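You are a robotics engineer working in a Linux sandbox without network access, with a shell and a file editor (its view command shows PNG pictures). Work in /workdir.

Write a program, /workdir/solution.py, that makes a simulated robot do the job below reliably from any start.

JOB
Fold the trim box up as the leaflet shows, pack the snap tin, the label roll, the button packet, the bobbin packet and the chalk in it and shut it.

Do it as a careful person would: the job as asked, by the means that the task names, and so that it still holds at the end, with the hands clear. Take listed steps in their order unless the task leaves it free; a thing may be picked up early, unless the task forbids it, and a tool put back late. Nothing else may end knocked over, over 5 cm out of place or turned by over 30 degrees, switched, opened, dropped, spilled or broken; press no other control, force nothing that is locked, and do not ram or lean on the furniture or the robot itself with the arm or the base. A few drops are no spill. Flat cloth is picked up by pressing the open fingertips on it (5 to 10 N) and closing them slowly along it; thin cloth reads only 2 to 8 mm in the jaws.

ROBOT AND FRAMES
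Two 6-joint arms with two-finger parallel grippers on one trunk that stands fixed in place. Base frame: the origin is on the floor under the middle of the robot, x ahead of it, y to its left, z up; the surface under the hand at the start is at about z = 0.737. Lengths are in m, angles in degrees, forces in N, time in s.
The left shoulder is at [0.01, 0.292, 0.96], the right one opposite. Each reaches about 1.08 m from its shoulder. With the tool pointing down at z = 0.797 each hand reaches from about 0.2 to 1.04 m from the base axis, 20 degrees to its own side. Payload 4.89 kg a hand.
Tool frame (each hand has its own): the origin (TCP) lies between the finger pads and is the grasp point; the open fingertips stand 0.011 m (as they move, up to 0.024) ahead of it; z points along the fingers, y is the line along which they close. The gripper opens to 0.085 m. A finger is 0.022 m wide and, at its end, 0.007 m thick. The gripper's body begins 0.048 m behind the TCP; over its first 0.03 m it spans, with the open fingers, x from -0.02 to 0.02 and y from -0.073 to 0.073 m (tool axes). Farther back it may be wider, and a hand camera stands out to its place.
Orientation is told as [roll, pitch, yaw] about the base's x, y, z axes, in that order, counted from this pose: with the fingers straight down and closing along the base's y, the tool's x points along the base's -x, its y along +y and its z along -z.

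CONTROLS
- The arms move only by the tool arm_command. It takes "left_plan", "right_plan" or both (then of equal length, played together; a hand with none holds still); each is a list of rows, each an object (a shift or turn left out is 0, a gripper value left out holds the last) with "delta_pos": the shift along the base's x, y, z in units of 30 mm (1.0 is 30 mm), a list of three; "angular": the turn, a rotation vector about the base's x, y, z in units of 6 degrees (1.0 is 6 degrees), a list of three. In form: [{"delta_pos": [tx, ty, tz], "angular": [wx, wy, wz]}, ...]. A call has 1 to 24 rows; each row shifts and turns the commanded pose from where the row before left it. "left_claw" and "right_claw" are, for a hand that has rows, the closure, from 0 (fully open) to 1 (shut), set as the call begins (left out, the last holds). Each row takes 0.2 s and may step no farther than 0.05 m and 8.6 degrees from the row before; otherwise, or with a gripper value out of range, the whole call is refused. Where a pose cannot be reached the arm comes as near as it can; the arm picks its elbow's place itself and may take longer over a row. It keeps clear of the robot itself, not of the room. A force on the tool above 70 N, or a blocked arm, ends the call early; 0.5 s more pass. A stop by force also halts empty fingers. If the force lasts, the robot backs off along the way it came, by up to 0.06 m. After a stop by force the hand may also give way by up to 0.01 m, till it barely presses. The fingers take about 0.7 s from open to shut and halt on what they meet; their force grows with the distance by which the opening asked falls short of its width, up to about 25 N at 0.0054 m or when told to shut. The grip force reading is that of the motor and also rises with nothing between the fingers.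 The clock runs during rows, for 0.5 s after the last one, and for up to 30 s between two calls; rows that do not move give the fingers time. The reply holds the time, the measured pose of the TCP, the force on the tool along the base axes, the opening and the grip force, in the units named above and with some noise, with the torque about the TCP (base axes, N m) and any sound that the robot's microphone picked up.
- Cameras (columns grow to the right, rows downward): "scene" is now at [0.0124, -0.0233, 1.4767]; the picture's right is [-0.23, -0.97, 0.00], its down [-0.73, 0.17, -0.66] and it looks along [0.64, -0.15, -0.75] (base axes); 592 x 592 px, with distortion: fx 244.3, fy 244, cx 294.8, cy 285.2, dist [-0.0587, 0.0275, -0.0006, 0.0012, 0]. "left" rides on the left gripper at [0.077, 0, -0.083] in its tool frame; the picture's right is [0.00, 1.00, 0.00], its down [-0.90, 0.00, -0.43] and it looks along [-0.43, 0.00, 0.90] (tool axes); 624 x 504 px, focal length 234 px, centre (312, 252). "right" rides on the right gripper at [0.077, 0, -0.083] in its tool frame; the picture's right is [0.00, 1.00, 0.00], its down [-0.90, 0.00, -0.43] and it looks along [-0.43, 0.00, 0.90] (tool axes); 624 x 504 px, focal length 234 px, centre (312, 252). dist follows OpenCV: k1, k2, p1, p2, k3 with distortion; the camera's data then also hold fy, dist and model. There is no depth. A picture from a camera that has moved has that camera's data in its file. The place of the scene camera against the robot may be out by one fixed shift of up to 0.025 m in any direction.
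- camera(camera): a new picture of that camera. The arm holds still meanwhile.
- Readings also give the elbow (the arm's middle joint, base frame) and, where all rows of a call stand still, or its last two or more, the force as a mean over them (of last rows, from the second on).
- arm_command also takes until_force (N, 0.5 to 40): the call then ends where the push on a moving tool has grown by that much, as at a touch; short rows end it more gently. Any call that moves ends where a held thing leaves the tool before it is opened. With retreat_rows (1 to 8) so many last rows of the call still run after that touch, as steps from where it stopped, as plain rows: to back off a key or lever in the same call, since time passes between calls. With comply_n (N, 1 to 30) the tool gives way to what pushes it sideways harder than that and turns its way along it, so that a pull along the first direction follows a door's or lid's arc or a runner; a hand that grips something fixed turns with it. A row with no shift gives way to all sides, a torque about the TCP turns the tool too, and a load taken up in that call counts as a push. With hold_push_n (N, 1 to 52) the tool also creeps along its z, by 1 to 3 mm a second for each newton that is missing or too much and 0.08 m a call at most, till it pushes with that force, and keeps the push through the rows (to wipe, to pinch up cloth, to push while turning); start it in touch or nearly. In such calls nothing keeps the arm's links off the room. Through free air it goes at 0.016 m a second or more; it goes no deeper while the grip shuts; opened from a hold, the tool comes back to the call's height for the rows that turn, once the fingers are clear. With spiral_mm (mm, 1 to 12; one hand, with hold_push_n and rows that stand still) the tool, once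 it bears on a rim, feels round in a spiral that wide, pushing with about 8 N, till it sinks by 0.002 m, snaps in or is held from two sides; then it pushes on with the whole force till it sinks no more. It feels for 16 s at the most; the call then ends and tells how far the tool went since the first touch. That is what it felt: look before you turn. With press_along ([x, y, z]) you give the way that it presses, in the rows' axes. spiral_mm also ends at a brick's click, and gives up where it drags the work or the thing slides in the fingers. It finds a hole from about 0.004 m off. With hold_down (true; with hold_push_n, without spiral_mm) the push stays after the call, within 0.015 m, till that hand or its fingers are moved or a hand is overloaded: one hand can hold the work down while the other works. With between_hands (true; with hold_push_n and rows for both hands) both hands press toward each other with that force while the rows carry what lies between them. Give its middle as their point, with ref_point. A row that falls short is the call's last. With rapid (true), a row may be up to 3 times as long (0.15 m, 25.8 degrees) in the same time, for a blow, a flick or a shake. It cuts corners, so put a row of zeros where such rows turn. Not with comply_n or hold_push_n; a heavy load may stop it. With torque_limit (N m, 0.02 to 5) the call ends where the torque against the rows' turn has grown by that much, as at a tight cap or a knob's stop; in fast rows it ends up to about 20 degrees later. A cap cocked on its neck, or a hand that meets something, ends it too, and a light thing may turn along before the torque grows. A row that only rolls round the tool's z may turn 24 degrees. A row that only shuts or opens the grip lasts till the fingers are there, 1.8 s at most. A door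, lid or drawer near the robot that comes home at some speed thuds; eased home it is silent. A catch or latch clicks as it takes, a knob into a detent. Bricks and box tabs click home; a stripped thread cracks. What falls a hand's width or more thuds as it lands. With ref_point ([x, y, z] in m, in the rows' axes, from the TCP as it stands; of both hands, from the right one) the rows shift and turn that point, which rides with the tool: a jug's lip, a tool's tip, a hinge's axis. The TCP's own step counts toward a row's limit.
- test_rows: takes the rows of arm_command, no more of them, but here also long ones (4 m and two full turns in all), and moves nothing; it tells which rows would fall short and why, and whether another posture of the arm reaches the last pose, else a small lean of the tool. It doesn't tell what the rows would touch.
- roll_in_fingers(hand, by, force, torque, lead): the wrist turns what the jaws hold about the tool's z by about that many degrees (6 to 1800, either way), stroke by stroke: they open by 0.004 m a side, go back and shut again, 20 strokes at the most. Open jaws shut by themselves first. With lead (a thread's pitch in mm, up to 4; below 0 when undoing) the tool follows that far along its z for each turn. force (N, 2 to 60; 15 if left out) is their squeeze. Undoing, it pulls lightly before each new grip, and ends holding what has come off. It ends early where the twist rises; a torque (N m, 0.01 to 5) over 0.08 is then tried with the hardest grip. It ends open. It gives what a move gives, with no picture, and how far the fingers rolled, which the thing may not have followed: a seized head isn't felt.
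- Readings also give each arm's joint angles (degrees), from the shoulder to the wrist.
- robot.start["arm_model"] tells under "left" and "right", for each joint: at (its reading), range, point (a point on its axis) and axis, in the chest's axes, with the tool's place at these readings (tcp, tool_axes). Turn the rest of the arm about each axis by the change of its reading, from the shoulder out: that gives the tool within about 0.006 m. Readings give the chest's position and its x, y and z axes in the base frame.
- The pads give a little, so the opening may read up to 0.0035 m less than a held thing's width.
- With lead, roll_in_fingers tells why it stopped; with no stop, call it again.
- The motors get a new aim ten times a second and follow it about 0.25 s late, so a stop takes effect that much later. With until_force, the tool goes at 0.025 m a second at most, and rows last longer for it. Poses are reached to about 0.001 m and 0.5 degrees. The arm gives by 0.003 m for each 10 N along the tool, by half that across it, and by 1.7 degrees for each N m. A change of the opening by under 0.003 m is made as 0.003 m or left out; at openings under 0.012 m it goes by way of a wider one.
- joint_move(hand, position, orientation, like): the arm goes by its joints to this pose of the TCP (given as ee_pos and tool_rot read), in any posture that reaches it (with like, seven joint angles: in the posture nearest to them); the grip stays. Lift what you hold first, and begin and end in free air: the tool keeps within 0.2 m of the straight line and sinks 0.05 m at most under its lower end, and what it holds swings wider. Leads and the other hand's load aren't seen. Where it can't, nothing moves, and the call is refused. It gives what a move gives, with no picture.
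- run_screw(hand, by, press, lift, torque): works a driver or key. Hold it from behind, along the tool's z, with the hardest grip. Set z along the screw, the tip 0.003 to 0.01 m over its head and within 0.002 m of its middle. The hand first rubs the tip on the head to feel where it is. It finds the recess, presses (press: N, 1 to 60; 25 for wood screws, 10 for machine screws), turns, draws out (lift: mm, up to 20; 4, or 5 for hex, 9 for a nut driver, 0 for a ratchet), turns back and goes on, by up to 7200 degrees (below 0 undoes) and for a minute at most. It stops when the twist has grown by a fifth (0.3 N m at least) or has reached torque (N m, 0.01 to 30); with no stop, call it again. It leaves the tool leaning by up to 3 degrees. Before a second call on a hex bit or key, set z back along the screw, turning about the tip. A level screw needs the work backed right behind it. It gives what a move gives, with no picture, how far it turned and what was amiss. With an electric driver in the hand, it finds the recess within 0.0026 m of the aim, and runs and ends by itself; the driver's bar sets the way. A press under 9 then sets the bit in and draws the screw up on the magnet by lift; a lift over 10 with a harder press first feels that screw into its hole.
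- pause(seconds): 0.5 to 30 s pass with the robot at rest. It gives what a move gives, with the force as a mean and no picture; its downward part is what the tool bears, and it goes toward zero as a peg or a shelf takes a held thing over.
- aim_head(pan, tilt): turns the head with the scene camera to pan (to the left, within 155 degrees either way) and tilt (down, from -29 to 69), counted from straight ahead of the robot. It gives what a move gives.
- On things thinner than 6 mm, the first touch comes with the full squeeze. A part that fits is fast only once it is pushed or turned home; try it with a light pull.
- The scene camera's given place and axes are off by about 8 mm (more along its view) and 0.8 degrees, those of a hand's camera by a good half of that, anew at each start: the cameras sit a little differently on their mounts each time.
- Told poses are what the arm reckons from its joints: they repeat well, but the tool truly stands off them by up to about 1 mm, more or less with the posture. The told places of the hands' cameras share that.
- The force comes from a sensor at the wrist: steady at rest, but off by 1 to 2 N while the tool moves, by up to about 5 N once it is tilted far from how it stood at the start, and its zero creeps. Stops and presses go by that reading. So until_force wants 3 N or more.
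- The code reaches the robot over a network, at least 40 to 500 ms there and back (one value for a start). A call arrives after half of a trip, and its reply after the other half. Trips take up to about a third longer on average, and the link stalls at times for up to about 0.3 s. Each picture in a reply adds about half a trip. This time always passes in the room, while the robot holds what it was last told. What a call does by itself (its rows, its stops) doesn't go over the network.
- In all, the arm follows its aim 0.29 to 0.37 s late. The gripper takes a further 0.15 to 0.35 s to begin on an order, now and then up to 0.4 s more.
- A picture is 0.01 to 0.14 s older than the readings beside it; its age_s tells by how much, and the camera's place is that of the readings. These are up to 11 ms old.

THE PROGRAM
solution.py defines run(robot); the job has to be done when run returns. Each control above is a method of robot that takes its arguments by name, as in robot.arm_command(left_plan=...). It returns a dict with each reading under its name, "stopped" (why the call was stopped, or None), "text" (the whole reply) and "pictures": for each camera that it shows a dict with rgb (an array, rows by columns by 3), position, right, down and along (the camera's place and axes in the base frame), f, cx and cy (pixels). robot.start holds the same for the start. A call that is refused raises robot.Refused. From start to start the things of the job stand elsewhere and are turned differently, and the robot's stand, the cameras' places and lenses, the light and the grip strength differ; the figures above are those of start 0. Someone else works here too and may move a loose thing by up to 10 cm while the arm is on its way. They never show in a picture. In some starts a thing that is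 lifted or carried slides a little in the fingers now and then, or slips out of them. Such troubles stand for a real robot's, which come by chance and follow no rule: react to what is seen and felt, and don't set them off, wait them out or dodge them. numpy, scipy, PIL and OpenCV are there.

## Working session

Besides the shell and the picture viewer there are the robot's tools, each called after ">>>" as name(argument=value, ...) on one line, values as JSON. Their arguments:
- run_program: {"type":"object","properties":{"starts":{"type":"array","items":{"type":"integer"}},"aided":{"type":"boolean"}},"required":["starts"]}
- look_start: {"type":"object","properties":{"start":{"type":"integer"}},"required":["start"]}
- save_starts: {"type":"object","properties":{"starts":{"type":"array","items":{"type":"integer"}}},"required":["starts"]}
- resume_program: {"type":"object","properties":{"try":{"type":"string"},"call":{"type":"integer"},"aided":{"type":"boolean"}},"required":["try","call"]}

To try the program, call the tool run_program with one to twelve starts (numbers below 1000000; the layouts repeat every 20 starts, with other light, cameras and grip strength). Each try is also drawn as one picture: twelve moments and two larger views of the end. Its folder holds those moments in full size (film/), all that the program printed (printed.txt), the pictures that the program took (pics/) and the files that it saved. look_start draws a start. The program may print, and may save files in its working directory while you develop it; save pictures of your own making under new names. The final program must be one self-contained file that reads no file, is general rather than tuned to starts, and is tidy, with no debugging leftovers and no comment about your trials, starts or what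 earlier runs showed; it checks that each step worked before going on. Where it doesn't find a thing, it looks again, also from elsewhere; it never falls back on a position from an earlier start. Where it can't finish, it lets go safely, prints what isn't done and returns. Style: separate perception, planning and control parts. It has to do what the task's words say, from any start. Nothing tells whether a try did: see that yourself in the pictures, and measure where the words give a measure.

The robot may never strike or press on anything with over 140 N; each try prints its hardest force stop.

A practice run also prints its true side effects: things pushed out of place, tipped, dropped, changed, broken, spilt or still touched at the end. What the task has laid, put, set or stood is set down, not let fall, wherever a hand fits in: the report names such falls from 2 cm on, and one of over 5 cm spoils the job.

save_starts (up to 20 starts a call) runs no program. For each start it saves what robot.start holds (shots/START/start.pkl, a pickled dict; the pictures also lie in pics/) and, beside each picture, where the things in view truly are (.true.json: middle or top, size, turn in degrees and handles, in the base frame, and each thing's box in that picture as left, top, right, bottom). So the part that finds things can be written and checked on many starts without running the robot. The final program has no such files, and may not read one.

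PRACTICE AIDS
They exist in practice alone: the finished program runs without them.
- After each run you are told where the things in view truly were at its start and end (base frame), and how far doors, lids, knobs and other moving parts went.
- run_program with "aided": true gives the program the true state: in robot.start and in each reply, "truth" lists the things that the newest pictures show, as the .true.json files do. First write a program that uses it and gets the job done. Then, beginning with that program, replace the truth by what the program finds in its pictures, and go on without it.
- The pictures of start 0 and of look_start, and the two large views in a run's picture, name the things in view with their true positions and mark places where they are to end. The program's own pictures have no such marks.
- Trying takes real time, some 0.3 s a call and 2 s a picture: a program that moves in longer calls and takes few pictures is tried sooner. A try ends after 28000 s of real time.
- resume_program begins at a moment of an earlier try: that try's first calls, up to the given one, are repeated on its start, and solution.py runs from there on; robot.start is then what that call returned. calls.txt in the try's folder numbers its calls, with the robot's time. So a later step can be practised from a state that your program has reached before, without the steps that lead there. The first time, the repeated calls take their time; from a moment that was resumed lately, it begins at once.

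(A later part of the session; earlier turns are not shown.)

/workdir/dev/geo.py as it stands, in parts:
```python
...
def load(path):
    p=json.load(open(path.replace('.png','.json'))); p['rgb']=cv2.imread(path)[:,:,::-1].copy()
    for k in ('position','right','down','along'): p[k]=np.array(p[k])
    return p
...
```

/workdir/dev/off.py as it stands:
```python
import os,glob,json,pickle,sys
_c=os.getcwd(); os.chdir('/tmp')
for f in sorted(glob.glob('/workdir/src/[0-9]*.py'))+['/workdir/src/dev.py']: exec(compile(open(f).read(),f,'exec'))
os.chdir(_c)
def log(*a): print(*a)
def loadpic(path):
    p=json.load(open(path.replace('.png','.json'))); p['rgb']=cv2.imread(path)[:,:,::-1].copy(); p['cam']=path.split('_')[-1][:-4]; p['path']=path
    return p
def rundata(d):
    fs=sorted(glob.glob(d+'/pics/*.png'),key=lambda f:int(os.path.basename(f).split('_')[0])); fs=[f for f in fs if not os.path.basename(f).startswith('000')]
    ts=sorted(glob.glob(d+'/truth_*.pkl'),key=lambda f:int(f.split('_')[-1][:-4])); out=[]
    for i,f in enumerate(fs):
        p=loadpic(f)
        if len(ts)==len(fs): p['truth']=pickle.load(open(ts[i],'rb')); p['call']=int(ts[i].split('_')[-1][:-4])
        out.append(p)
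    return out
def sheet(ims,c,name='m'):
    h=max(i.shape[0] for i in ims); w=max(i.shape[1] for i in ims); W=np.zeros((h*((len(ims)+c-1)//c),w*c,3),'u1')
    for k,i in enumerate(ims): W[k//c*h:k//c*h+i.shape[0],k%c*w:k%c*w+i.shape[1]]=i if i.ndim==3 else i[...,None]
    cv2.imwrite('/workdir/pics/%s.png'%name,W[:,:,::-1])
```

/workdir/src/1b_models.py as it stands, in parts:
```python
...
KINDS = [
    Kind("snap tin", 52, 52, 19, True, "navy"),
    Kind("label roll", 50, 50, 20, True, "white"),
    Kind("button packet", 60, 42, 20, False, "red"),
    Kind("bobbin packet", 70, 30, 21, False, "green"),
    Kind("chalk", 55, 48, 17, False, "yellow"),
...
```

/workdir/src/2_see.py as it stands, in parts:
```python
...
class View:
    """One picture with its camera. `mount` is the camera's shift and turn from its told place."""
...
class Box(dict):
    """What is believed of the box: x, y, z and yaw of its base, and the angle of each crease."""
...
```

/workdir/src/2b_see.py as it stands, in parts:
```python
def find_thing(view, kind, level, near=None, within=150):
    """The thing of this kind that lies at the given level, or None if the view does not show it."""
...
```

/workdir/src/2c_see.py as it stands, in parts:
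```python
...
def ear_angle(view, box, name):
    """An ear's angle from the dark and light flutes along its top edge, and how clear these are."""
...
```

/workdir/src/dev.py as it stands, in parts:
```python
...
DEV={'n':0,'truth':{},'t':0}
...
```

```bash
cd /workdir && cut -c1-200 runs/043_start19/log.txt
```

```text
0 ===== find the box and the things t=0
4   box 650 -125 0.0 err[25.1  5.  -9.8  1.7] 
8   box 624 -136 -2.2 err[-1.2 -6.1 -9.8 -0.4] 
23    STOP stopped in row 6 (right hand): the force on the tool changed by as much as was asked; the commanded pose now l [ 0.1 -0.4 -1.1]
26    STOP stopped in row 6 (left hand): the force on the tool changed by as much as was asked; the commanded pose now li [ 0.3  0.  -1.2]
27 calibrated [np.float64(9.663684829049112), np.float64(9.763721743058591)] 1331 0.01948051948051948
27   box 625 -131 -1.8 err[-0.1 -0.5 -0.1 -0.1] 
30   things snap t:1,2,0 label :2,-2,0 button:2,2,-2 bobbin:1,0,1 chalk:-2,-4,-1
30 goal 608 -25 -4.000000000000003 [196.9  37.9  72.1]
30 set aside label roll left [ 0.  0. -1.] 99.0
33   things label :0,0,0
36 gripped w49.6 l p[634.1 273.4 748.7] f[-0.1 -0.6 -0.4] 
36   route [ -4. 404.  38.] [-46. 524.  38.]
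38   set down [ 0.3 -0.1 -2.5] [ 0.  -0.2 -0.2] 49.6
42   things label :2,0,0
46   fit 327 0.00
46   box 625 -130 -1.7 err[-0.2 -0.7 -0.1  0.1] 
46 drag [-26.8 105.    0. ] [ -9.3 104.7   0. ]
55   fit 73 0.75
58   box 610 -28 -4.6 err[ 0.1 -1.1 -0.1 -0.6] 
62   fit 328 0.00
62   box 610 -27 -4.4 err[-0.1 -0.4 -0.1  0. ] 
62 drag [-0.9  1.9  0. ] [-4.3  1.9  0. ]
63 ===== fold up the sides t=94
65 hold l p[-0.3 44.7  7.3] f[ -0.2  -1.5 -42.4] 
68   fit 149 0.00
68   box 610 -27 -4.4 err[-0.2 -0.7 -0.1  0. ] 
71   edge -1.2 floor -0.4 [11.7  1.1 -1.4]
82 over r p[-15.  -30.   25.1] f[  7.8  -0.4 -18.2] 
87   fit 187 0.09
87   box 612 -27 -3.4 err[-0.4 -0.7 -0.1  0.1]  ns=90/90 nfe=-24/-23 nbe=-23/-23
90   edge -1.0 floor -0.2 [-11.3   1.4  -2.7]
101 over r p[ 11.2 -29.7  15.8] f[-0.3 -0.3  0.1] 
108   fit 302 0.09
108   box 609 -26 -4.3 err[ 0.1 -0.4 -0.1  0.1]  fs=10/? ffe=-23/? fbe=-27/?
108 ===== fold up the sides t=175
110 hold l p[-0.4 45.3  7.5] f[ -0.9  -1.5 -42.8] 
113   fit 127 0.07
113   box 609 -26 -4.3 err[ 0.1 -0.2 -0.1  0.1]  fs=10/11
116   edge -1.8 floor -0.5 [-8.3  1.7 -5.2]
127 over r p[ 16.8 -30.2  25. ] f[ -6.1   0.6 -17.6] 
134   fit 335 0.00
134   box 606 -25 -5.0 err[-0.4 -0.4 -0.1 -0. ]  fs=89/89 ffe=-22/-21 fbe=-21/?
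135 ===== fold in the front ears t=222
137 hold l p[-0.4 45.5  7.5] f[ -0.9  -1.6 -42.4] 
139   fit 149 0.00
139   box 606 -26 -4.9 err[-0.4 -0.6 -0.1  0. ]  fbe=-21/-21
141 ear r p[-61.4 -57.6  12.9] f[ 0.4  0.8 -1.3] 
144 ear r p[ 62.  -57.1  13.4] f[ 1.8  0.7 -1.1] 
150   fit 323 0.00
150   box 606 -25 -5.0 err[-0.3  0.  -0.1  0.1]  ns=87/86 nfe=78/78 fs=86/86 ffe=78/78
150   ear near front ear 80.0 18.99301
150   ear far front ear 80.0 15.799266
151 ===== roll the front wall over and lock it t=252
153 hold l p[ 0.2 45.   7.3] f[ -3.9  -0.7 -42.2] 
155   fit 128 0.00
155   box 605 -25 -4.9 err[-0.3 -0.4 -0.1 -0. ] 
158   edge -0.2 floor -0.4 [-2.3 15.2 -0.4]
170 A1 r p[   0.1 -179.    38. ] f[ 0.7  7.3 -2.9] 
171 B r p[  0.2 -61.6  51.3] f[ 0.1 -0.8 -4.1] 
172 down r p[ -0.1 -60.5  49.8] f[ 1.8  1.  -6.8] 
173 down r p[  0.5 -58.9  48.3] f[  3.4   4.2 -14.9] 
174 down r p[  1.3 -57.   45.2] f[  3.1   1.9 -19.5] 
175 down r p[  1.1 -56.2  30.3] f[ 0.4 -3.2 -4.5] 
184 in r p[  0.3 -67.1  17.4] f[  4.7 -24.6  -7.2] l p[ 0.1 45.3  7.6] f[ -2.6  17.1 -42.2] 
189   fit 106 0.01
189   box 605 -24 -4.8 err[-0.1  1.2 -0.1  0.1]  front=89/90 top=85/70 inner=95/109 ns=90/90 nfe=90/? fs=90/90 ffe=90/90
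192 press r p[  0.6 -78.9  52.3] f[  0.4  -1.1 -18.5] 
193 press r p[  0.6 -78.9  52.2] f[  1.5   0.2 -31.1] 
199   fit 304 0.00
199   box 605 -24 -4.9 err[-0.4  0.  -0.1  0.2]  top=90/70 inner=90/108 nfe=90/90
199 ===== roll the front wall over and lock it t=320
201 hold l p[ 0.3 45.8  7.3] f[ -0.9  -1.3 -42.2] 
203   fit 123 0.00
203   box 605 -23 -4.8 err[-0.2  0.8 -0.1  0.1] 
213 in r p[  1.5 -68.7  16.9] f[  1.4 -20.1  -4.2] l p[-0.1 45.4  7.6] f[ -0.8  13.7 -41.9] 
218   fit 122 0.00
218   box 605 -23 -4.9 err[-0.1  1.1 -0.1 -0. ]  top=85/77 inner=95/102
221    heard click, click
221 press r p[  0.5 -79.1  51.4] f[ -0.3  -1.6 -12.9] 
222 press r p[  0.4 -78.9  50.2] f[  0.8  -2.7 -26.2] 
228   fit 302 0.00
228   box 604 -24 -5.0 err[-0.3 -0.2 -0.1 -0.2]  top=90/90 inner=90/90
229 ===== fold in the back ears t=361
231 hold r p[  0.4 -34.9   4.7] f[  1.    0.5 -22.4] 
233   fit 177 0.00
233   box 604 -24 -4.9 err[-0.2 -0.1 -0.1 -0. ] 
235 ear l p[-63.9  55.4  12.2] f[-2.2 -0.7 -0.1] 
238 ear l p[65.5 54.9 12. ] f[-0.1 -0.8  0.5] 
242    sync left [ 1.7  0.6 -1. ] [-0.7 -0.2 -0.6]
244   fit 300 0.00
244   box 604 -24 -5.0 err[-0.1  0.  -0.1  0. ]  nbe=78/? fbe=78/?
244   ear near back ear 121.0 4.4903164
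244   ear far back ear 132.0 3.2270775
245 ===== fold up the lid's wings t=391
248 hold r p[  0.1 170.5   7.8] f[  1.9   1.6 -44.3] 
251   fit 118 0.00
251   box 604 -24 -5.0 err[-0.5 -0.2 -0.1 -0.1]  nbe=78/82 fbe=78/82
254   edge -0.7 floor -0.7 [13.2  0.1 -4.1]
265 over l p[-29.1 244.3  31.1] f[ 3.   1.5 -2.9] 
268 crease l p[-65.1 244.6  13.7] f[-0.2 -0.3 -4.9] 
273   fit 109 0.00
273   box 604 -24 -5.4 err[ 0.  -0.4 -0.1 -0. ]  nw=93/92
276   edge -0.7 floor -0.2 [-13.7  -1.7  -1. ]
287 over l p[ 29.9 245.2  32.1] f[-4.2  0.3 -3.8] 
290 crease l p[ 64.7 244.6  13.7] f[-1.1  1.3 -5. ] 
297   fit 303 0.00
297   box 604 -24 -5.0 err[-0.3 -0.3 -0.1 -0.1]  fw=93/93
298 ===== fold up the lid's flap t=488
301 hold r p[  0.3 169.4   7.4] f[  1.1   1.4 -44.8] 
303   fit 108 0.00
303   box 604 -24 -5.0 err[-0.1 -0.1 -0.1 -0. ] 
306   edge 0.1 floor -0.6 [  0.7 -15.3  -2.5]
318 over l p[ -0.  244.1  43.5] f[-1.6 -3.5 -2.1] 
324   fit 305 0.00
324   box 604 -24 -4.9 err[-0.1 -0.  -0.1  0.1]  flap=59/58
325 ===== raise the back wall t=528
327 hold r p[-0.2 -0.6  7.4] f[ -1.4   0.3 -27.4] 
329   fit 164 0.00
329   box 603 -24 -5.0 err[-0.5 -0.4 -0.1  0.1] 
332 pinch w2.9 l p[ -0.4 305.1  17. ] f[-1.9 -1.4 -4. ] 
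334 lifted w2.9 l p[ -1.  140.4 214.1] f[-3.2 -0.6 -0.2] 
343   fit 349 0.00
343   box 603 -24 -4.8 err[-0.3  0.2 -0.1  0.1]  back=27/? flap=58/55
345 hold r p[-0.3 -0.4  7.6] f[ -0.4   1.1 -29.9] 
348 raised l p[ -0.1  76.9 167.6] f[-1.8 -1.9 -0.1] 
355   fit 291 0.00
355   box 603 -24 -4.8 err[ 0.1  0.6 -0.1 -0.1]  back=40/? nbe=78/85
356 ===== pack the things t=595
356 pack snap tin right 88.32090155031909
361   things snap t:1,0,0
364 gripped w51.5 r p[ 609.3 -370.3  748.6] f[ 0.8 -0.4 -2.7] 
364   route [  35. -344.   70.] [-5. 50. 70.]
366   set down [ 0.7  0.3 -2.4] [ 0.5 -0.1  0.9] 51.5
370   things snap t:2,2,0
370   fit 108 0.05
370   box 604 -23 -4.9 err[ 0.7  1.5 -0.1 -0.2]  back=40/38 lid=0/2 fbe=78/85
370 pack label roll left 44.0
375   things label :2,0,0
378 gripped w49.6 l p[596.2 394.8 749.1] f[-0.7  0.8 -2.5] 
378   route [-44. 416.  70.] [-44. 416.  70.] [-160.  416.   70.] [-160.   22.   70.] [-55.  22.  70.]
381   set down [ 0.   0.2 -1.8] [-0.9  0.  -0.1] 49.6
385   things label :NONE
385 MISHAP the label roll is not where it was set down
389   things label :4,0,0
389 pack button packet right 99.0
394   things button:1,0,0
397 gripped w35.2 r p[ 476.1 -362.5  749.8] f[ 0.4 -0.3  0.2] 
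397 MISHAP the button packet is not in the fingers
401   things button:0,0,0
401 pack button packet right 99.0
404   things button:0,0,0
407 gripped w41.3 r p[ 519.4 -336.7  750.4] f[ 0.5  0.  -0.2] 
407   route [ -57. -320.   70.] [-36. -39.  70.]
409   set down [-0.4  0.9 -1.7] [ 0.3 -0.1  0.7] 41.300000000000004
413   things button:-0,3,-1
413   fit 117 0.02
413   box 603 -23 -4.8 err[ 0.2  1.  -0.1 -0.1] 
413 set aside bobbin packet right [ 0.4  0.  -0.9] 15.667766686268621
416   things bobbin:1,0,1
419 gripped w29.6 r p[ 778.5 -393.9  753.7] f[ 0.4 -0.4 -0.2] 
419   route [ 205. -355.   38.] [ 193. -422.   38.]
421   set down [ 0.2  0.6 -2.1] [ 0.7 -0.3  0. ] 29.6
425   things bobbin:2,-0,0
425 pack bobbin packet right 32.094303942563144
428   things bobbin:1,-0,0
431 gripped w29.6 r p[ 757.9 -459.9  751.9] f[ 0.4 -0.2  0.5] 
431   route [ 191. -422.   70.] [45.  7. 70.]
433    STOP stopped in row 13 (right hand): the force on the tool changed by as much as was asked; the commanded pose now  [ 0.7 -0.5 -0.3]
433   set down [-0.5 -0.2 -0.4] [ 0.7 -0.5 -0.3] 29.1
437   things bobbin:3,0,0
437   fit 128 0.00
437   box 604 -24 -4.8 err[ 1.2  0.8 -0.1 -0.1] 
437 pack chalk left 55.70079508877839
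442   things chalk:0,0,0
445 gripped w48.0 l p[927.6 216.7 748.8] f[-0.8  0.  -3.1] 
445   route [303. 267.  70.] [ 32. -42.  70.]
447   set down [-0.2 -1.  -2.7] [-1.5  0.3  0.2] 48.0
451   things chalk:1,4,1
451   fit 135 0.00
451   box 603 -23 -5.0 err[ 0.4  1.1 -0.1 -0.3] 
457   fit 271 0.00
457   box 603 -24 -4.8 err[ 0.   0.9 -0.1 -0.1] 
460   fit 123 0.01
460   box 603 -23 -4.9 err[ 0.4  1.7 -0.1 -0.2] 
460   things snap t:0,2,0 label :-2,4,0 button:-0,1,0 bobbin:2,2,-1 chalk:1,1,0
461 ===== shut the lid t=787
463 hold r p[  0.1 -75.7  57.1] f[  2.4   2.4 -18.8] 
467 push r p[  0.2 -75.9  57.1] f[  2.7   1.7 -19.4] l p[-0.5 88.4 74. ] f[-1.9 -4.   0.1] 
468 push r p[  0.2 -75.8  57.1] f[  2.5   1.  -18.9] l p[-0.6 77.8 71.4] f[-3.1 -5.6 -1.1] 
469 push r p[  0.2 -75.9  57.1] f[  2.3   0.7 -19. ] l p[-0.6 70.5 65.8] f[-1.9 -4.4 -2.8] 
471 push l p[-0.3 66.4 60.8] f[-0.7 -0.9 -4.3] 
473 tuck r p[  0.1 -77.1  92.4] f[ 2.8  5.8 -0.9] l p[-0.1 68.1 60.4] f[-1.3 -5.3 -4.8] 
474 down r p[  0.  -81.2  79.5] f[ 0.1  5.8 -0.3] l p[-0.  66.5 57.8] f[-0.9 -5.1 -9.8] 
475 down r p[ -0.  -83.6  65.2] f[ 2.9  4.5 -0.7] l p[-0.1 65.9 55.4] f[-1.6 -4.  -9.8] 
476 down r p[  0.2 -84.6  54.9] f[ 2.3  4.5 -0.4] l p[ 0.  66.  53.7] f[ -1.5  -3.9 -10.9] 
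478 shut l p[ 0.  64.7 51.5] f[  1.1  -1.8 -21.5] 
480 shut r p[ -0.2 -59.5  47.9] f[0.5 0.2 0.8] l p[ 0.2 64.8 51.5] f[  0.8  -1.6 -21.9] 
487   fit 235 0.01
487   box 603 -25 -5.0 err[-0.5  1.1 -0.1  0. ]  back=91/? lid=93/93 flap=85/87 nbe=90/? fbe=90/?
493 END t=858 cpu=12 
```

View /workdir/runs/043_start19/film.png

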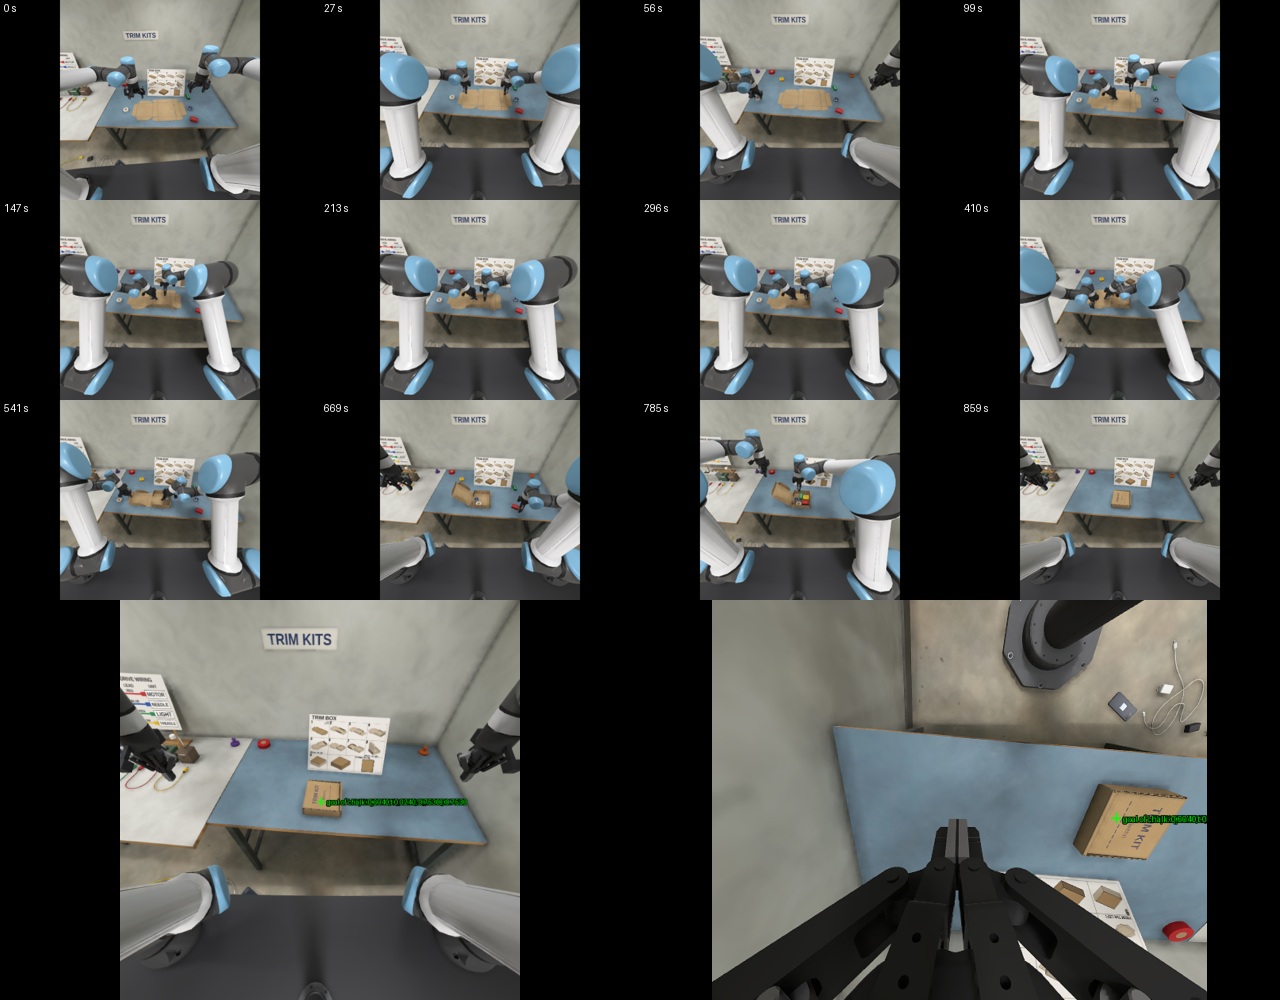

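```bash
cd /workdir && grep -v -E '  fit [0-9]+ 0.0|^[0-9]+   box [^=]*$' runs/043_start0/log.txt | cut -c1-170; echo; grep -v -E '  fit [0-9]+ 0.0' runs/043_start7/log.txt | cut -c1-170
```

```text
0 ===== find the box and the things t=0
23    STOP stopped in row 10 (right hand): the force on the tool changed by as much as was asked; the commanded pose now  [ 0.4 -0.5 -0.3]
26    STOP stopped in row 10 (left hand): the force on the tool changed by as much as was asked; the commanded pose now l [-0.   0.1 -0.5]
27 calibrated [np.float64(-2.636278256941273), np.float64(-4.036204428865835)] 1421 0.0
30   things snap t:4,-1,0 label :3,-2,0 button:4,2,-1 bobbin:3,4,7 chalk:-7,-3,-13
30 goal 656 -100 -7.105427357601002e-15 [111.9  46.  139. ]
30 set aside label roll left [ 0.  0. -1.] 99.0
33   things label :0,-1,0
36 gripped w49.5 l p[608.2 226.1 736.4] f[ 0.6 -0.3  0.4] 
36   route [-187.  334.   38.] [-205.  427.   38.]
38   set down [ 0.4  0.4 -2.1] [-0.4 -0.8  0.5] 49.5
42   things label :0,-0,0
42 set aside snap tin right [ 0.  0. -1.] 67.70265348497279
47   things snap t:1,-1,0
50 gripped w51.3 r p[ 542.  -259.7  736.1] f[ 0.1 -0.5 -2.7] 
50   route [-153. -154.   38.] [ -16. -254.   38.]
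52   set down [-0.3 -0.1 -1.9] [-0.3 -0.5  1.3] 51.3
56   things snap t:2,-0,0
60 drag [-40.2  28.6   0. ] [-129.9   19.4    0. ]
67    sync right [-1.8  0.1  0.6] [0.4 0.8 0.6]
69   fit 4 0.97
76 drag [ 1.4 -1.1  0. ] [-9.6 -1.2  0. ]
85 drag [ 1.9 -0.3  0. ] [ 0.6 -0.3  0. ]
86 ===== fold up the sides t=137
88 hold l p[-0.4 44.7  7. ] f[  0.1  -2.1 -41.6] 
94   edge -1.2 floor 0.0 [10.8 -1.6 -2.5]
105 over r p[-13.4 -30.4  16.7] f[ 0.4 -0.8 -0.3] 
110   fit 126 0.35
115   fit 295 0.10
115   box 656 -99 0.7 err[ 0.2 -0.6 -0.2  0.3]  ns=9/? nfe=-25/0 nbe=-27/?
115 MISHAP the box is not where it was
119   fit 295 0.10
119 ===== fold up the sides t=190
121 hold l p[-0.5 44.5  7.1] f[  0.7   0.9 -42.1] 
124   box 657 -100 0.7 err[ 0.2 -0.5 -0.2  0.5]  ns=8/10
127   edge -2.0 floor 0.2 [ 8.  -0.  -0.4]
138 over r p[-14.7 -29.9  25.5] f[  6.1  -0.2 -15.1] 
143   box 659 -99 1.7 err[ 0.  -0.3 -0.2  0.3]  ns=91/90 nfe=-23/-23 nbe=-23/-23
146   edge -1.2 floor 0.2 [-12.2   0.8  -3.4]
157 over r p[ 11.  -30.3  15.9] f[0.  0.2 0.5] 
164   box 655 -99 0.6 err[ 0.2 -0.3 -0.2  0.4]  fs=9/? ffe=-24/? fbe=-27/?
164 ===== fold up the sides t=273
166 hold l p[-0.2 45.4  7.1] f[  1.3  -2.1 -41.9] 
169   box 655 -99 0.6 err[ 0.5 -0.1 -0.2  0.3]  fs=9/10
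172   edge -1.7 floor 0.0 [-9.2  0.1 -1.8]
183 over r p[ 16.2 -29.5  25. ] f[ -7.1   1.6 -17.5] 
190   box 652 -99 -0.2 err[ 0.  -0.5 -0.2  0.3]  fs=92/91 ffe=-31/-30
191 ===== fold in the front ears t=322
193 hold l p[-0.6 45.1  7.1] f[  1.2  -1.7 -42.5] 
195   box 653 -99 -0.2 err[ 0.5 -0.5 -0.2  0.3]  fbe=-29/-30
197 ear r p[-62.2 -56.9  12.8] f[ 0.1 -0.1  0.9] 
200 ear r p[ 61.9 -57.4  11.9] f[1.6 0.2 0.2] 
206   box 652 -99 -0.2 err[ 0.2 -0.4 -0.2  0.4]  ns=87/86 nfe=78/78 fs=88/87 ffe=78/79
206   ear near front ear 81.0 22.294641
206   ear far front ear 80.0 13.61222
207 ===== roll the front wall over and lock it t=354
209 hold l p[ 0.2 44.9  7.2] f[  0.9   0.4 -41.8] 
214   edge -0.2 floor -0.2 [ 0.2 14.9 -2.3]
226 A1 r p[   1.1 -178.3   36.9] f[ 0.9  7.7 -2.5] 
227 B r p[  0.7 -61.   53.4] f[  1.1  -0.5 -12.4] 
228 down r p[  1.1 -59.2  48.8] f[ 2.9  0.3 -8.5] 
229 down r p[  1.4 -56.8  44.9] f[ 1.2 -0.3 -7.3] 
230 down r p[  1.5 -55.   40.2] f[  1.2  -2.2 -10.2] 
231 down r p[  1.3 -55.2  30.1] f[ 0.9 -3.7 -5.9] 
240 in r p[  0.7 -67.   15.2] f[  3.  -22.9  -6.3] l p[ 0.1 45.4  7.3] f[  0.9  15.7 -41.8] 
245   box 652 -97 -0.2 err[ 0.3  1.1 -0.2  0.4]  front=89/90 top=85/79 inner=95/100 ns=91/90 nfe=90/? fs=91/90 ffe=90/90
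247    heard click, click
248 press r p[ -0.2 -78.3  51.4] f[  0.7  -1.8 -17.6] 
249 press r p[ -0.2 -78.5  50.7] f[  1.5  -1.7 -30.9] 
255   box 651 -98 -0.3 err[-0.1 -0.6 -0.2  0.4]  top=90/92 inner=90/88 nfe=90/90
256 ===== fold in the back ears t=426
258 hold r p[ -0.6 -35.3   5.7] f[  0.4   0.  -22.5] 
262 ear l p[-63.1  54.6  13.1] f[-1.2  0.7  0.9] 
265 ear l p[64.8 54.4 12.9] f[0.9 0.2 0.3] 
271   box 651 -98 -0.4 err[-0.1 -0.3 -0.2  0.4]  nbe=78/? fbe=78/?
271   ear near back ear 134.0 5.009086
271   ear far back ear 119.0 4.5012197
272 ===== fold up the lid's wings t=456
275 hold r p[ -0.4 169.7   8.2] f[  2.4  -0.5 -43.1] 
278   box 651 -98 -0.4 err[ 0.6 -0.5 -0.2  0.5]  nbe=78/81 fbe=78/82
281   edge -1.2 floor -0.7 [14.2 -0.7 -2.8]
292 over l p[-28.3 245.3  30.8] f[ 4.2  0.4 -2. ] 
295 crease l p[-64.4 245.6  13.2] f[-0.2  0.9 -5.2] 
300   box 651 -98 -0.9 err[ 0.1 -0.1 -0.2  0.3]  nw=93/92
303   edge 0.2 floor -0.9 [-13.7  -0.2  -2.8]
314 over l p[ 30.  244.7  30.9] f[-3.1 -1.  -2.9] 
317 crease l p[ 64.7 244.9  12.5] f[ 0.3 -1.1 -4. ] 
324   box 650 -98 -0.3 err[ 0.1 -0.2 -0.2  0.2]  fw=94/94
325 ===== fold up the lid's flap t=554
328 hold r p[ -0.5 170.6   8.1] f[ -0.3  -0.7 -42.8] 
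333   edge -0.1 floor -0.7 [ -0.8 -14.9  -1.2]
345 over l p[  0.7 244.7  44.2] f[-0.5 -2.9 -1.8] 
351   box 650 -99 -0.3 err[-0.5  0.1 -0.2  0.7]  flap=58/56
352 ===== raise the back wall t=596
354 hold r p[ 0.6 -0.   8.2] f[  2.3  -1.2 -29.8] 
359 pinch w3.3 l p[  0.7 305.2  17.4] f[ 2.7 -2.1 -1.5] 
361 lifted w3.3 l p[  0.3 140.7 214.2] f[-1.7 -1.9  2.9] 
368    sync left [ 1.9 -0.3 -0.1] [ 0.5 -0.6  0.9]
370   box 650 -98 -0.5 err[ 0.4  0.8 -0.2  0.1]  back=29/? flap=57/55
372 hold r p[-0.5 -0.1  8.1] f[  1.7  -1.  -28.7] 
375 raised l p[ -1.4  77.1 167. ] f[0. 0. 0.] 
382   box 650 -99 -0.6 err[ 0.1  0.5 -0.2  0.4]  back=41/? nw=96/? fbe=78/85
383 ===== pack the things t=661
383 pack snap tin right 64.60034254096024
388   things snap t:2,-0,0
391 gripped w51.3 r p[ 654.7 -385.8  736.4] f[ 1.6  0.1 -2.3] 
391   route [   8. -287.   70.] [-5. 50. 70.]
393   set down [-0.3 -0.5 -2.1] [0.  0.  1.1] 51.3
397   things snap t:1,2,0
397   box 651 -97 -0.5 err[ 1.6  2.3 -0.2  0.4]  back=41/37 lid=0/4 nbe=77/85 nw=93/92
397 pack label roll left 94.5
402   things label :0,-0,0
405 gripped w49.9 l p[610.9 319.6 735.5] f[ 0.  -0.9 -0.3] 
405   route [-44. 416.  70.] [-44. 416.  70.] [-160.  416.   70.] [-160.   22.   70.] [-57.  22.  70.]
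408   set down [ 0.8  0.8 -2.5] [ 0.2 -0.4 -0.1] 49.9
412   things label :3,-0,0
412   box 649 -101 -0.7 err[-0.2 -1.1 -0.2  0.3]  fw=97/?
412 pack button packet right 99.0
417   things button:1,-0,0
420 gripped w41.1 r p[ 541.3 -416.   736.9] f[ 0.5 -0.1  0.6] 
420   route [-105. -317.   70.] [-36. -39.  70.]
422   set down [ 0.7  0.2 -1.7] [0.6 0.  1.3] 41.099999999999994
426   things button:0,-2,1
426 pack bobbin packet right 99.0
429   things bobbin:1,-0,0
432 gripped w29.7 r p[ 623.5 -542.7  738.3] f[ 1.6 -0.2  0.1] 
432   route [ -23. -442.   70.] [45.  7. 70.]
434   set down [ 0.7 -0.1 -2. ] [0.8 0.1 1.1] 29.7
438   things bobbin:3,-0,1
438 pack chalk left 31.337401894063277
443   things chalk:0,-2,1
446 gripped w48.0 l p[880.2 249.3 736.2] f[ 0.2 -0.6 -1. ] 
446   route [226. 350.  70.] [226. 350.  70.] [205. 350.  70.] [205. -44.  70.] [ 32. -44.  70.]
446    REACH -8
447    DESYNC left [ -0.3 104.1   0. ] 
448    DESYNC left [ -0.4 103.6  -0.5] 
449    STOP stopped in row 7 (left hand): the force on the tool changed by as much as was asked; the commanded pose now li [ 0.6 -0.5  0.5]
449   set down [  0.5 104.3  38.7] [ 0.6 -0.5  0.5] 48.0
453   things chalk:NONE
453 MISHAP the chalk is not where it was set down
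457   things chalk:NONE
460   things chalk:42,-8,-13 TILT27
467   things snap t:-0,2,0 label :-2,4,0 button:0,2,1 bobbin:2,3,0 chalk:6,12,-89 TILT27
467 ===== pack the things t=825
467 set aside chalk right [ 0.  0. -1.] -9.651134483850026
472   things chalk:NONE
472 MISHAP the chalk is not where it was
476   things chalk:NONE
479   things chalk:42,-8,-12 TILT27
486   box 651 -98 -0.6 err[ 1.1  1.1 -0.2  0.4]  fbe=80/85
486   things snap t:-0,2,0 label :-2,4,0 button:0,2,1 bobbin:2,2,-1 chalk:6,12,-89 TILT27
486 ===== pack the things t=854
486 set aside chalk right [ 0.  0. -1.] -10.06546361365078
491   things chalk:NONE
491 MISHAP the chalk is not where it was
495   things chalk:NONE
498   things chalk:NONE
501   things chalk:NONE
504   things chalk:-4,26,-84 TILT27
506    sync right [ 1.9  1.  -0.4] [ 0.8 -0.2  0.9]
506 set aside chalk left [ 0.  0. -1.] -10.420761850667699
510   things chalk:NONE
510 MISHAP the chalk is not where it was
514   things chalk:NONE
517   things chalk:42,-10,-11 TILT27
524   things snap t:0,2,0 label :-1,4,0 button:0,1,1 bobbin:2,3,0 chalk:6,12,-88 TILT27
524 ===== pack the things t=912
524 set aside chalk right [ 0.  0. -1.] -9.277553019296779
529   things chalk:NONE
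529 MISHAP the chalk is not where it was
533   things chalk:NONE
536   things chalk:42,-8,-12 TILT27
543   things snap t:-0,2,0 label :-2,4,0 button:0,1,1 bobbin:2,3,0 chalk:6,12,-89 TILT27
543 GAVE UP the step did not work in several tries
548 END t=957 cpu=14  lf=55

0 ===== find the box and the things t=0
4   box 600 170 -155.0 err[-39.1  -2.7   4.8   0.3] 
8   box 636 170 -155.8 err[-3.4 -2.3  4.8 -0.4] 
23    STOP stopped in row 10 (left hand): the force on the tool changed by as much as was asked; the commanded pose now l [-2.2  0.  -1. ]
26    STOP stopped in row 10 (right hand): the force on the tool changed by as much as was asked; the commanded pose now  [-1.  -0.5 -0.6]
27 calibrated [np.float64(-4.73598294553924), np.float64(-4.236315170950979)] 1341 0.019230769230769232
27   box 638 172 -155.3 err[-0.8 -0.5  0.3 -0. ] 
30   things snap t:-4,2,0 label :2,-0,0 button:-1,2,3 bobbin:2,2,3 chalk:-1,-2,6
30 goal 656 100 -176.0 [112.2  48.6  89.5]
30 set aside button packet right [ 0.  0. -1.] 43.68427701421923
33   things button:0,0,0
36 gripped w41.5 r p[ 873.5 -199.4  735.7] f[-0.9  0.2 -0.5] 
36   route [ 59. 436.  38.] [ 51. 504.  38.]
38   set down [ 0.1 -0.3 -2.3] [-0.1  0.  -0.3] 41.5
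42   things button:0,0,0
46   box 638 172 -155.3 err[-0.8 -0.6  0.3  0.1] 
46 drag [44.3 83.5 -0. ] [-111.    55.2   -0. ]
55   fit 12 0.92
58   box 658 100 -175.1 err[-0.8  0.4  0.3 -0.1] 
62   box 658 100 -175.0 err[-0.3  0.   0.3  0.1] 
62 drag [0.5 0.  0. ] [-7.2 -0.   0. ]
63 ===== fold up the sides t=102
65 hold r p[ 0.  44.9  7.4] f[ -2.    1.8 -41.6] 
68   box 658 100 -175.1 err[-0.6 -0.3  0.3  0.1] 
71   edge -1.3 floor -0.6 [12.   0.8 -0.4]
82 over l p[-14.8 -29.7  24.9] f[  6.4   0.3 -18.5] 
87   box 661 100 -176.1 err[-0.6 -0.2  0.3  0.1]  ns=90/90 nfe=-24/-22 nbe=-19/-22
90   edge -1.4 floor -0.7 [-11.9   1.3  -0.5]
101 over l p[ 11.7 -29.2  16.2] f[-1.   0.1  0. ] 
108   box 657 99 -174.9 err[-0.6 -0.   0.3  0.1]  fs=9/? ffe=-24/? fbe=-27/?
108 ===== fold up the sides t=185
110 hold r p[-0.3 44.5  7.4] f[  0.1   1.4 -41.8] 
113   box 657 99 -175.0 err[-0.6 -0.1  0.3  0. ]  fs=9/10
116   edge -1.4 floor -0.6 [-10.8   0.2  -3.1]
127 over l p[ 16.  -29.9  25.2] f[ -5.9   0.7 -17. ] 
134   box 655 99 -174.3 err[-0.6 -0.3  0.3  0.1]  fs=91/90 ffe=-28/-26
135 ===== fold in the front ears t=235
137 hold r p[-0.1 44.8  7.4] f[ -0.8  -1.4 -41.5] 
139   box 655 99 -174.5 err[-0.7 -0.2  0.3  0. ]  fbe=-25/-26
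141 ear l p[-61.2 -57.3  12.2] f[-2.3  1.9 -1.5] 
144 ear l p[ 61.4 -56.7  12.7] f[-1.1  1.7 -1.5] 
150   box 655 99 -174.3 err[-0.7 -0.4  0.3  0.1]  ns=86/86 nfe=78/79 fs=87/86 ffe=78/78
150   ear near front ear 81.0 12.98212
150   ear far front ear 80.0 13.013717
151 ===== roll the front wall over and lock it t=267
153 hold r p[-0.5 45.5  7.4] f[ -0.9  -1.1 -41.3] 
155   box 655 98 -174.4 err[-0.6 -0.7  0.3 -0.1] 
158   edge 0.8 floor -0.4 [-0.  15.6 -1.2]
170 A1 l p[   0.4 -178.9   37. ] f[ 0.6  8.  -3.3] 
171 B l p[  0.3 -61.   51.3] f[-0.8  0.2 -5.8] 
172 down l p[  0.3 -59.3  49. ] f[ 1.   1.8 -7.1] 
173 down l p[  0.4 -59.   48.1] f[  3.    4.7 -13.9] 
174 down l p[  1.4 -56.8  44.6] f[  1.9   3.7 -17.9] 
175 down l p[  1.  -56.1  30.8] f[-2.1 -2.9 -4.8] 
181    STOP stopped in row 2 (right hand): the force on the tool passed its limit at 70 N (the readings are from after the [-0.3 -1.3 -1.3] [ 0.3  0.5 -2.6]
181 MISHAP stopped in row 2 (right hand): the force on the tool passed its limit at 70 N (the readings are from after the stop); the commanded pose is now the measured on
187   fit 218 0.65
190   box 651 104 -173.0 err[-4.8 -0.4  0.3  1. ]  top=0/56 inner=0/37
194   fit 222 0.65
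197   box 651 103 -172.9 err[-4.9 -0.5  0.3  1.1] 
201   fit 222 0.65
204   box 651 104 -172.9 err[-5.  -0.5  0.3  1.1] 
204 GAVE UP the box was lost from view
206 END t=362 cpu=7  wt=56 iw=37
```

View /workdir/pics/leaf.png

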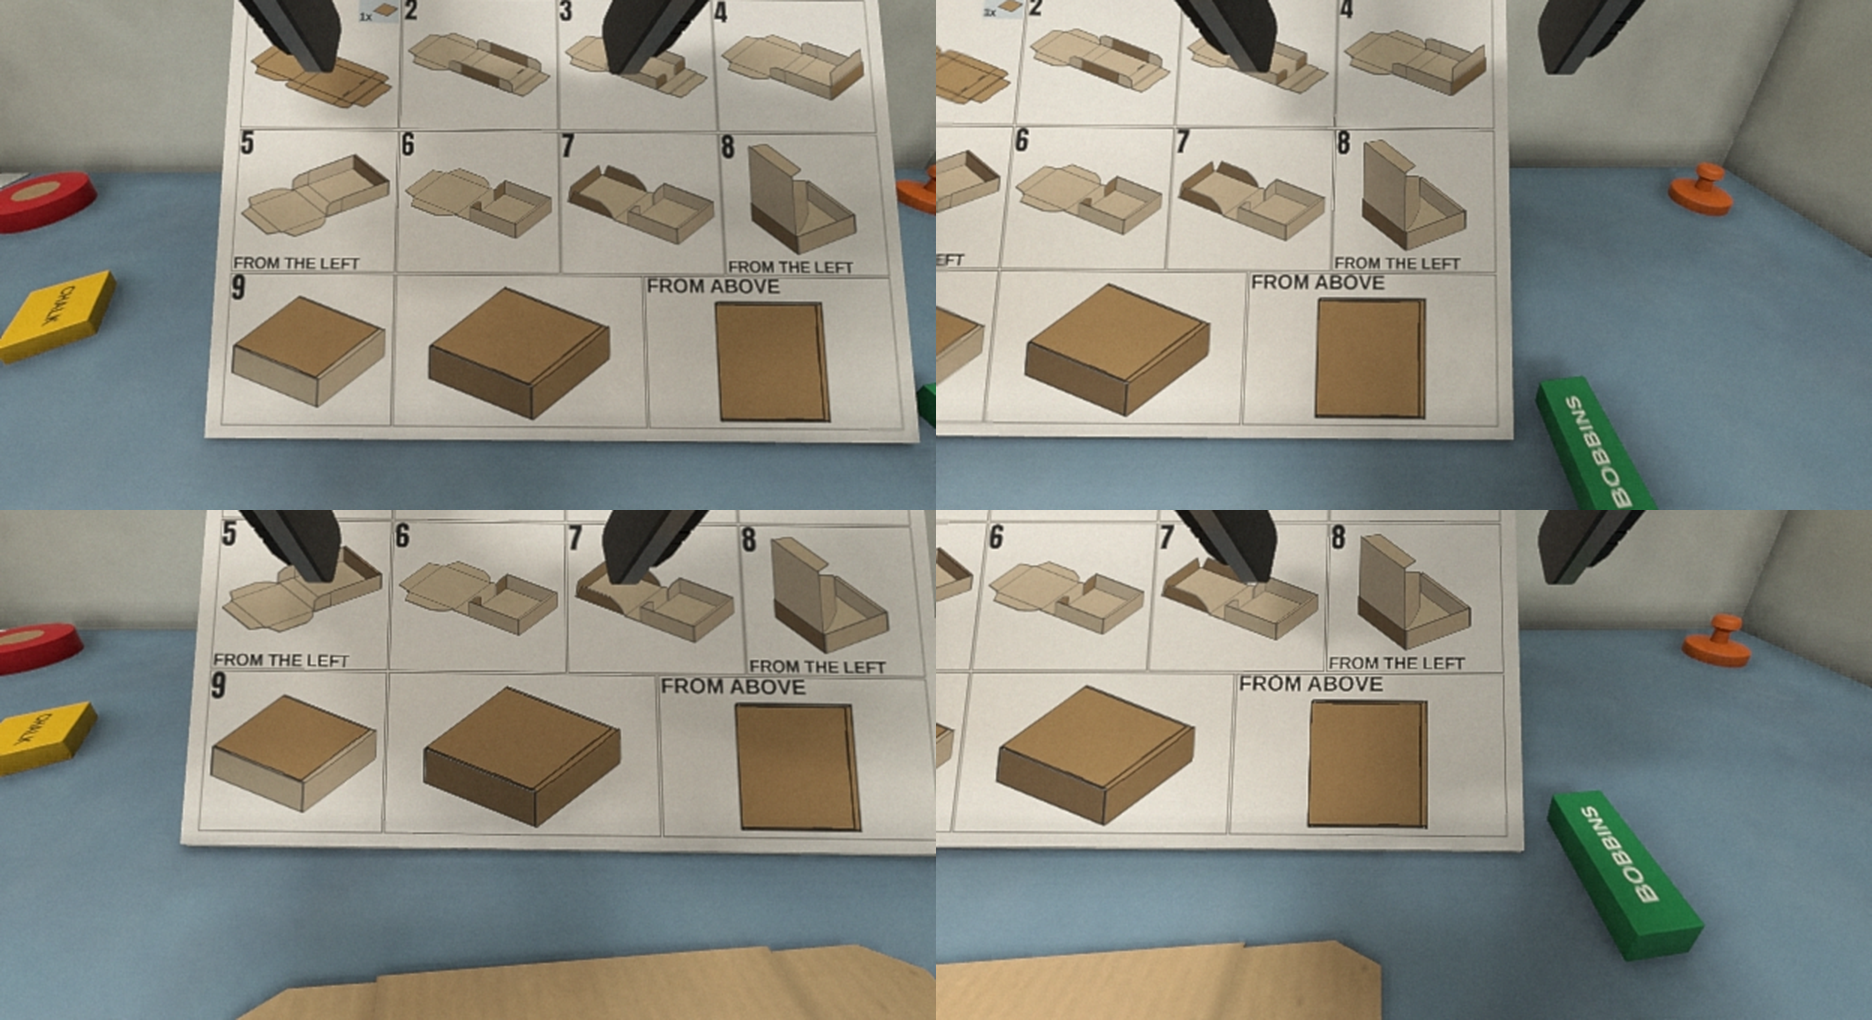

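```bash
cd /workdir
grep -n "def prise" -A48 dev/lib2.py | cut -c1-230; cat dev/e14.py | cut -c1-200; sed -n '98,102p' runs/043_start19/calls.txt | cut -c1-600
```

```text
201:    def prise(s,h,H,u,L,R,N=13,top=33,clear=70,M=260,two=True):
202-        H=V(*H,0);u=V(*u,0)
203-        R=Rot.from_rotvec(3.5*np.cross(u,Z),degrees=True).as_matrix()@R
204-        o=-42.5*R[:,1]*np.sign(R[:,1]@u); s.o=o
205-        P=lambda d,z:H-u*d+Z*z-o
206-        h.go((P(L+5,clear),R),P(L+5,6),w=85); f0=h.f
207-        h.go(P(L+5,0),P(L+5,0)+h.give(-5*Z),step=6); z0=(h.p+o)[2]
208-        def A(a,n,t=None,lap=0):
209-            t=min(a/18,1)*M/L if t is None else t
210-            return P(e-L+L*cosd(a),z0+max(0,L*sind(a)-lap))+h.give((n*cosd(a)+t*sind(a))*u+(t*cosd(a)-n*sind(a))*Z)
211-        for k in range(4):
212-            e=L
213-            h.go(P(e+4,z0),A(0,0,-2),A(0,N,-2),A(0,N,-2),step=5); e=(H-h.p-o)@u; s.say('edge %.1f'%e,h)
214-            n=N; a0=0; rec=[]
215-            for a in np.degrees(np.arcsin(np.r_[0,1.5,4,np.linspace(8,L*sind(top),5)]/L)):
216-                f=h.f-f0; rad=f@(cosd(a0)*u-sind(a0)*Z); rec.append((rad,f@(sind(a0)*u+cosd(a0)*Z)))
217-                if np.linalg.norm(f)<2.5: break
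218-                n+=np.clip(.8*(N-rad),-3,5)
219-                h.go(A((a+a0)/2,n,None if a else -2),A(a,n,None if a else -2)); a0=a
220-            log('  ',np.array(rec).T.round().tolist()); s.say('stage1',h)
221-            good=np.linalg.norm(h.f-f0)>M/L*.7
222-            back=[P(e+4,(h.p+o)[2]-5),P(e+4,z0+2)]
223-            if good and not two: h.go(back[0]); return True
224-            if good:
225-                h.go(*back,A(10,0,0,7),*[A(a,N*n,lap=7) for a,n in ((11,.4),(20,.4),(30,.3),(40,.1),(50,0)) if L*sind(a)<45]); s.say('stage2',h)
226-                return True
227-            h.go(*back)
228-        raise SystemExit
229-    def crease(s,h,H,u,L,A,R,dwell=10,M=220):
230-        H=V(*H,0);u=V(*u,0); r=L-8
231-        C=lambda a,t=0:H-u*(r*cosd(a)+1.5*sind(a)+np.interp(a,(90,130),(13,7)))+Z*(1.5+r*sind(a)-1.5*cosd(a))+h.give(t*(sind(a)*u+cosd(a)*Z))
232-        h.go((H-u*L+70*Z,R),H-u*L+(r-2)*Z,w=0,step=15)
233-        h.go(C(90),C(110),C(130,4),C(145,6),C(A,M/r),step=10); s.say('crease',h)
234-        s.wait(dwell); s.say('held',h)
235-        h.go(C(130),C(100),C(80),C(80)+40*Z,step=15); s.say('rest',h)
def run(robot):
    b=Job(robot); b.frame((625,-130),-2,749.4); b.pic('right'); b.refit(); F,K=b.F,b.K
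    RF=rz(90)@R0; RT=rx(-7)@RF
    b.say('start',F,K)
    def D(a,z,f=0,up=0): return V(0,-80.5+38*sind(a)+1.5*cosd(a)+11,z)+F.give(V(0,-f,up))
    F.go(V(0,-52,24),(V(0,-49,12),RT),D(24,12,4),step=5); b.say('slid',F)
    k0=K.aim
    for a,z,f in ((23,12.5,12),(21,13.5,20),(17,15,22),(12,16,22),(6,17,20),(2,17,18),(0,16,18),(0,13,25)):
        b.move({F:[D(a,z,f,2)],K:[k0+K.give(V(0,f*.7,0))]},step=3); b.say('in',F,K)
    b.pic(F)
    b.move({F:[V(0,-50,14)],K:[k0]},step=8); b.say('off',F); b.pic(F)
98 151.9 s arm_command
99 153.1 s arm_command
100 155.0 s arm_command
101 157.6 s arm_command
102 168.2 s pause
```

```bash
cd /workdir && cat > /tmp/a.py <<'E'
exec(open('/workdir/dev/off.py').read())
import base64,zlib
def state(d,n): return pickle.load(open(d+'/state_%d.pkl'%n,'rb'))
d='runs/043_start19'; P={p['call']:p for p in rundata(d)}
S=state(d,5); box=Box(S['box'])
for c in (243,244):
    v=View(P[c],S['mounts'][P[c]['cam']])
    print(c,P[c]['cam'],[ear_angle(v,box,n) for n in ('near back ear','far back ear')])
ims=[P[c]['rgb'] for c in (243,244,385,389)]
S=state(d,8)
for c in (385,389):
    v=View(P[c],S['mounts'][P[c]['cam']]); t=find_thing(v,KINDS[1],S['box']['z']); print(t,DEV['scores'])
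    ims.append((np.stack([v.masks['card'],v.masks['white'],v.masks['table']],-1)*255).astype('u1'))
sheet(ims,3)
E
python3 /tmp/a.py
```

```text
243 right [(np.float64(48.0), np.float32(1.6386851)), (np.float64(50.0), np.float32(1.6141851))]
244 left [(np.float64(121.0), np.float32(4.4903164)), (np.float64(132.0), np.float32(3.2270775))]
None [0.44, 0.07]
Thing(kind=Kind(name='label roll', length=50, width=50, height=20, round=True, colour='white'), place=array([552.5,   4. , 749.7]), yaw=0.0) [0.56, 0.06]
```

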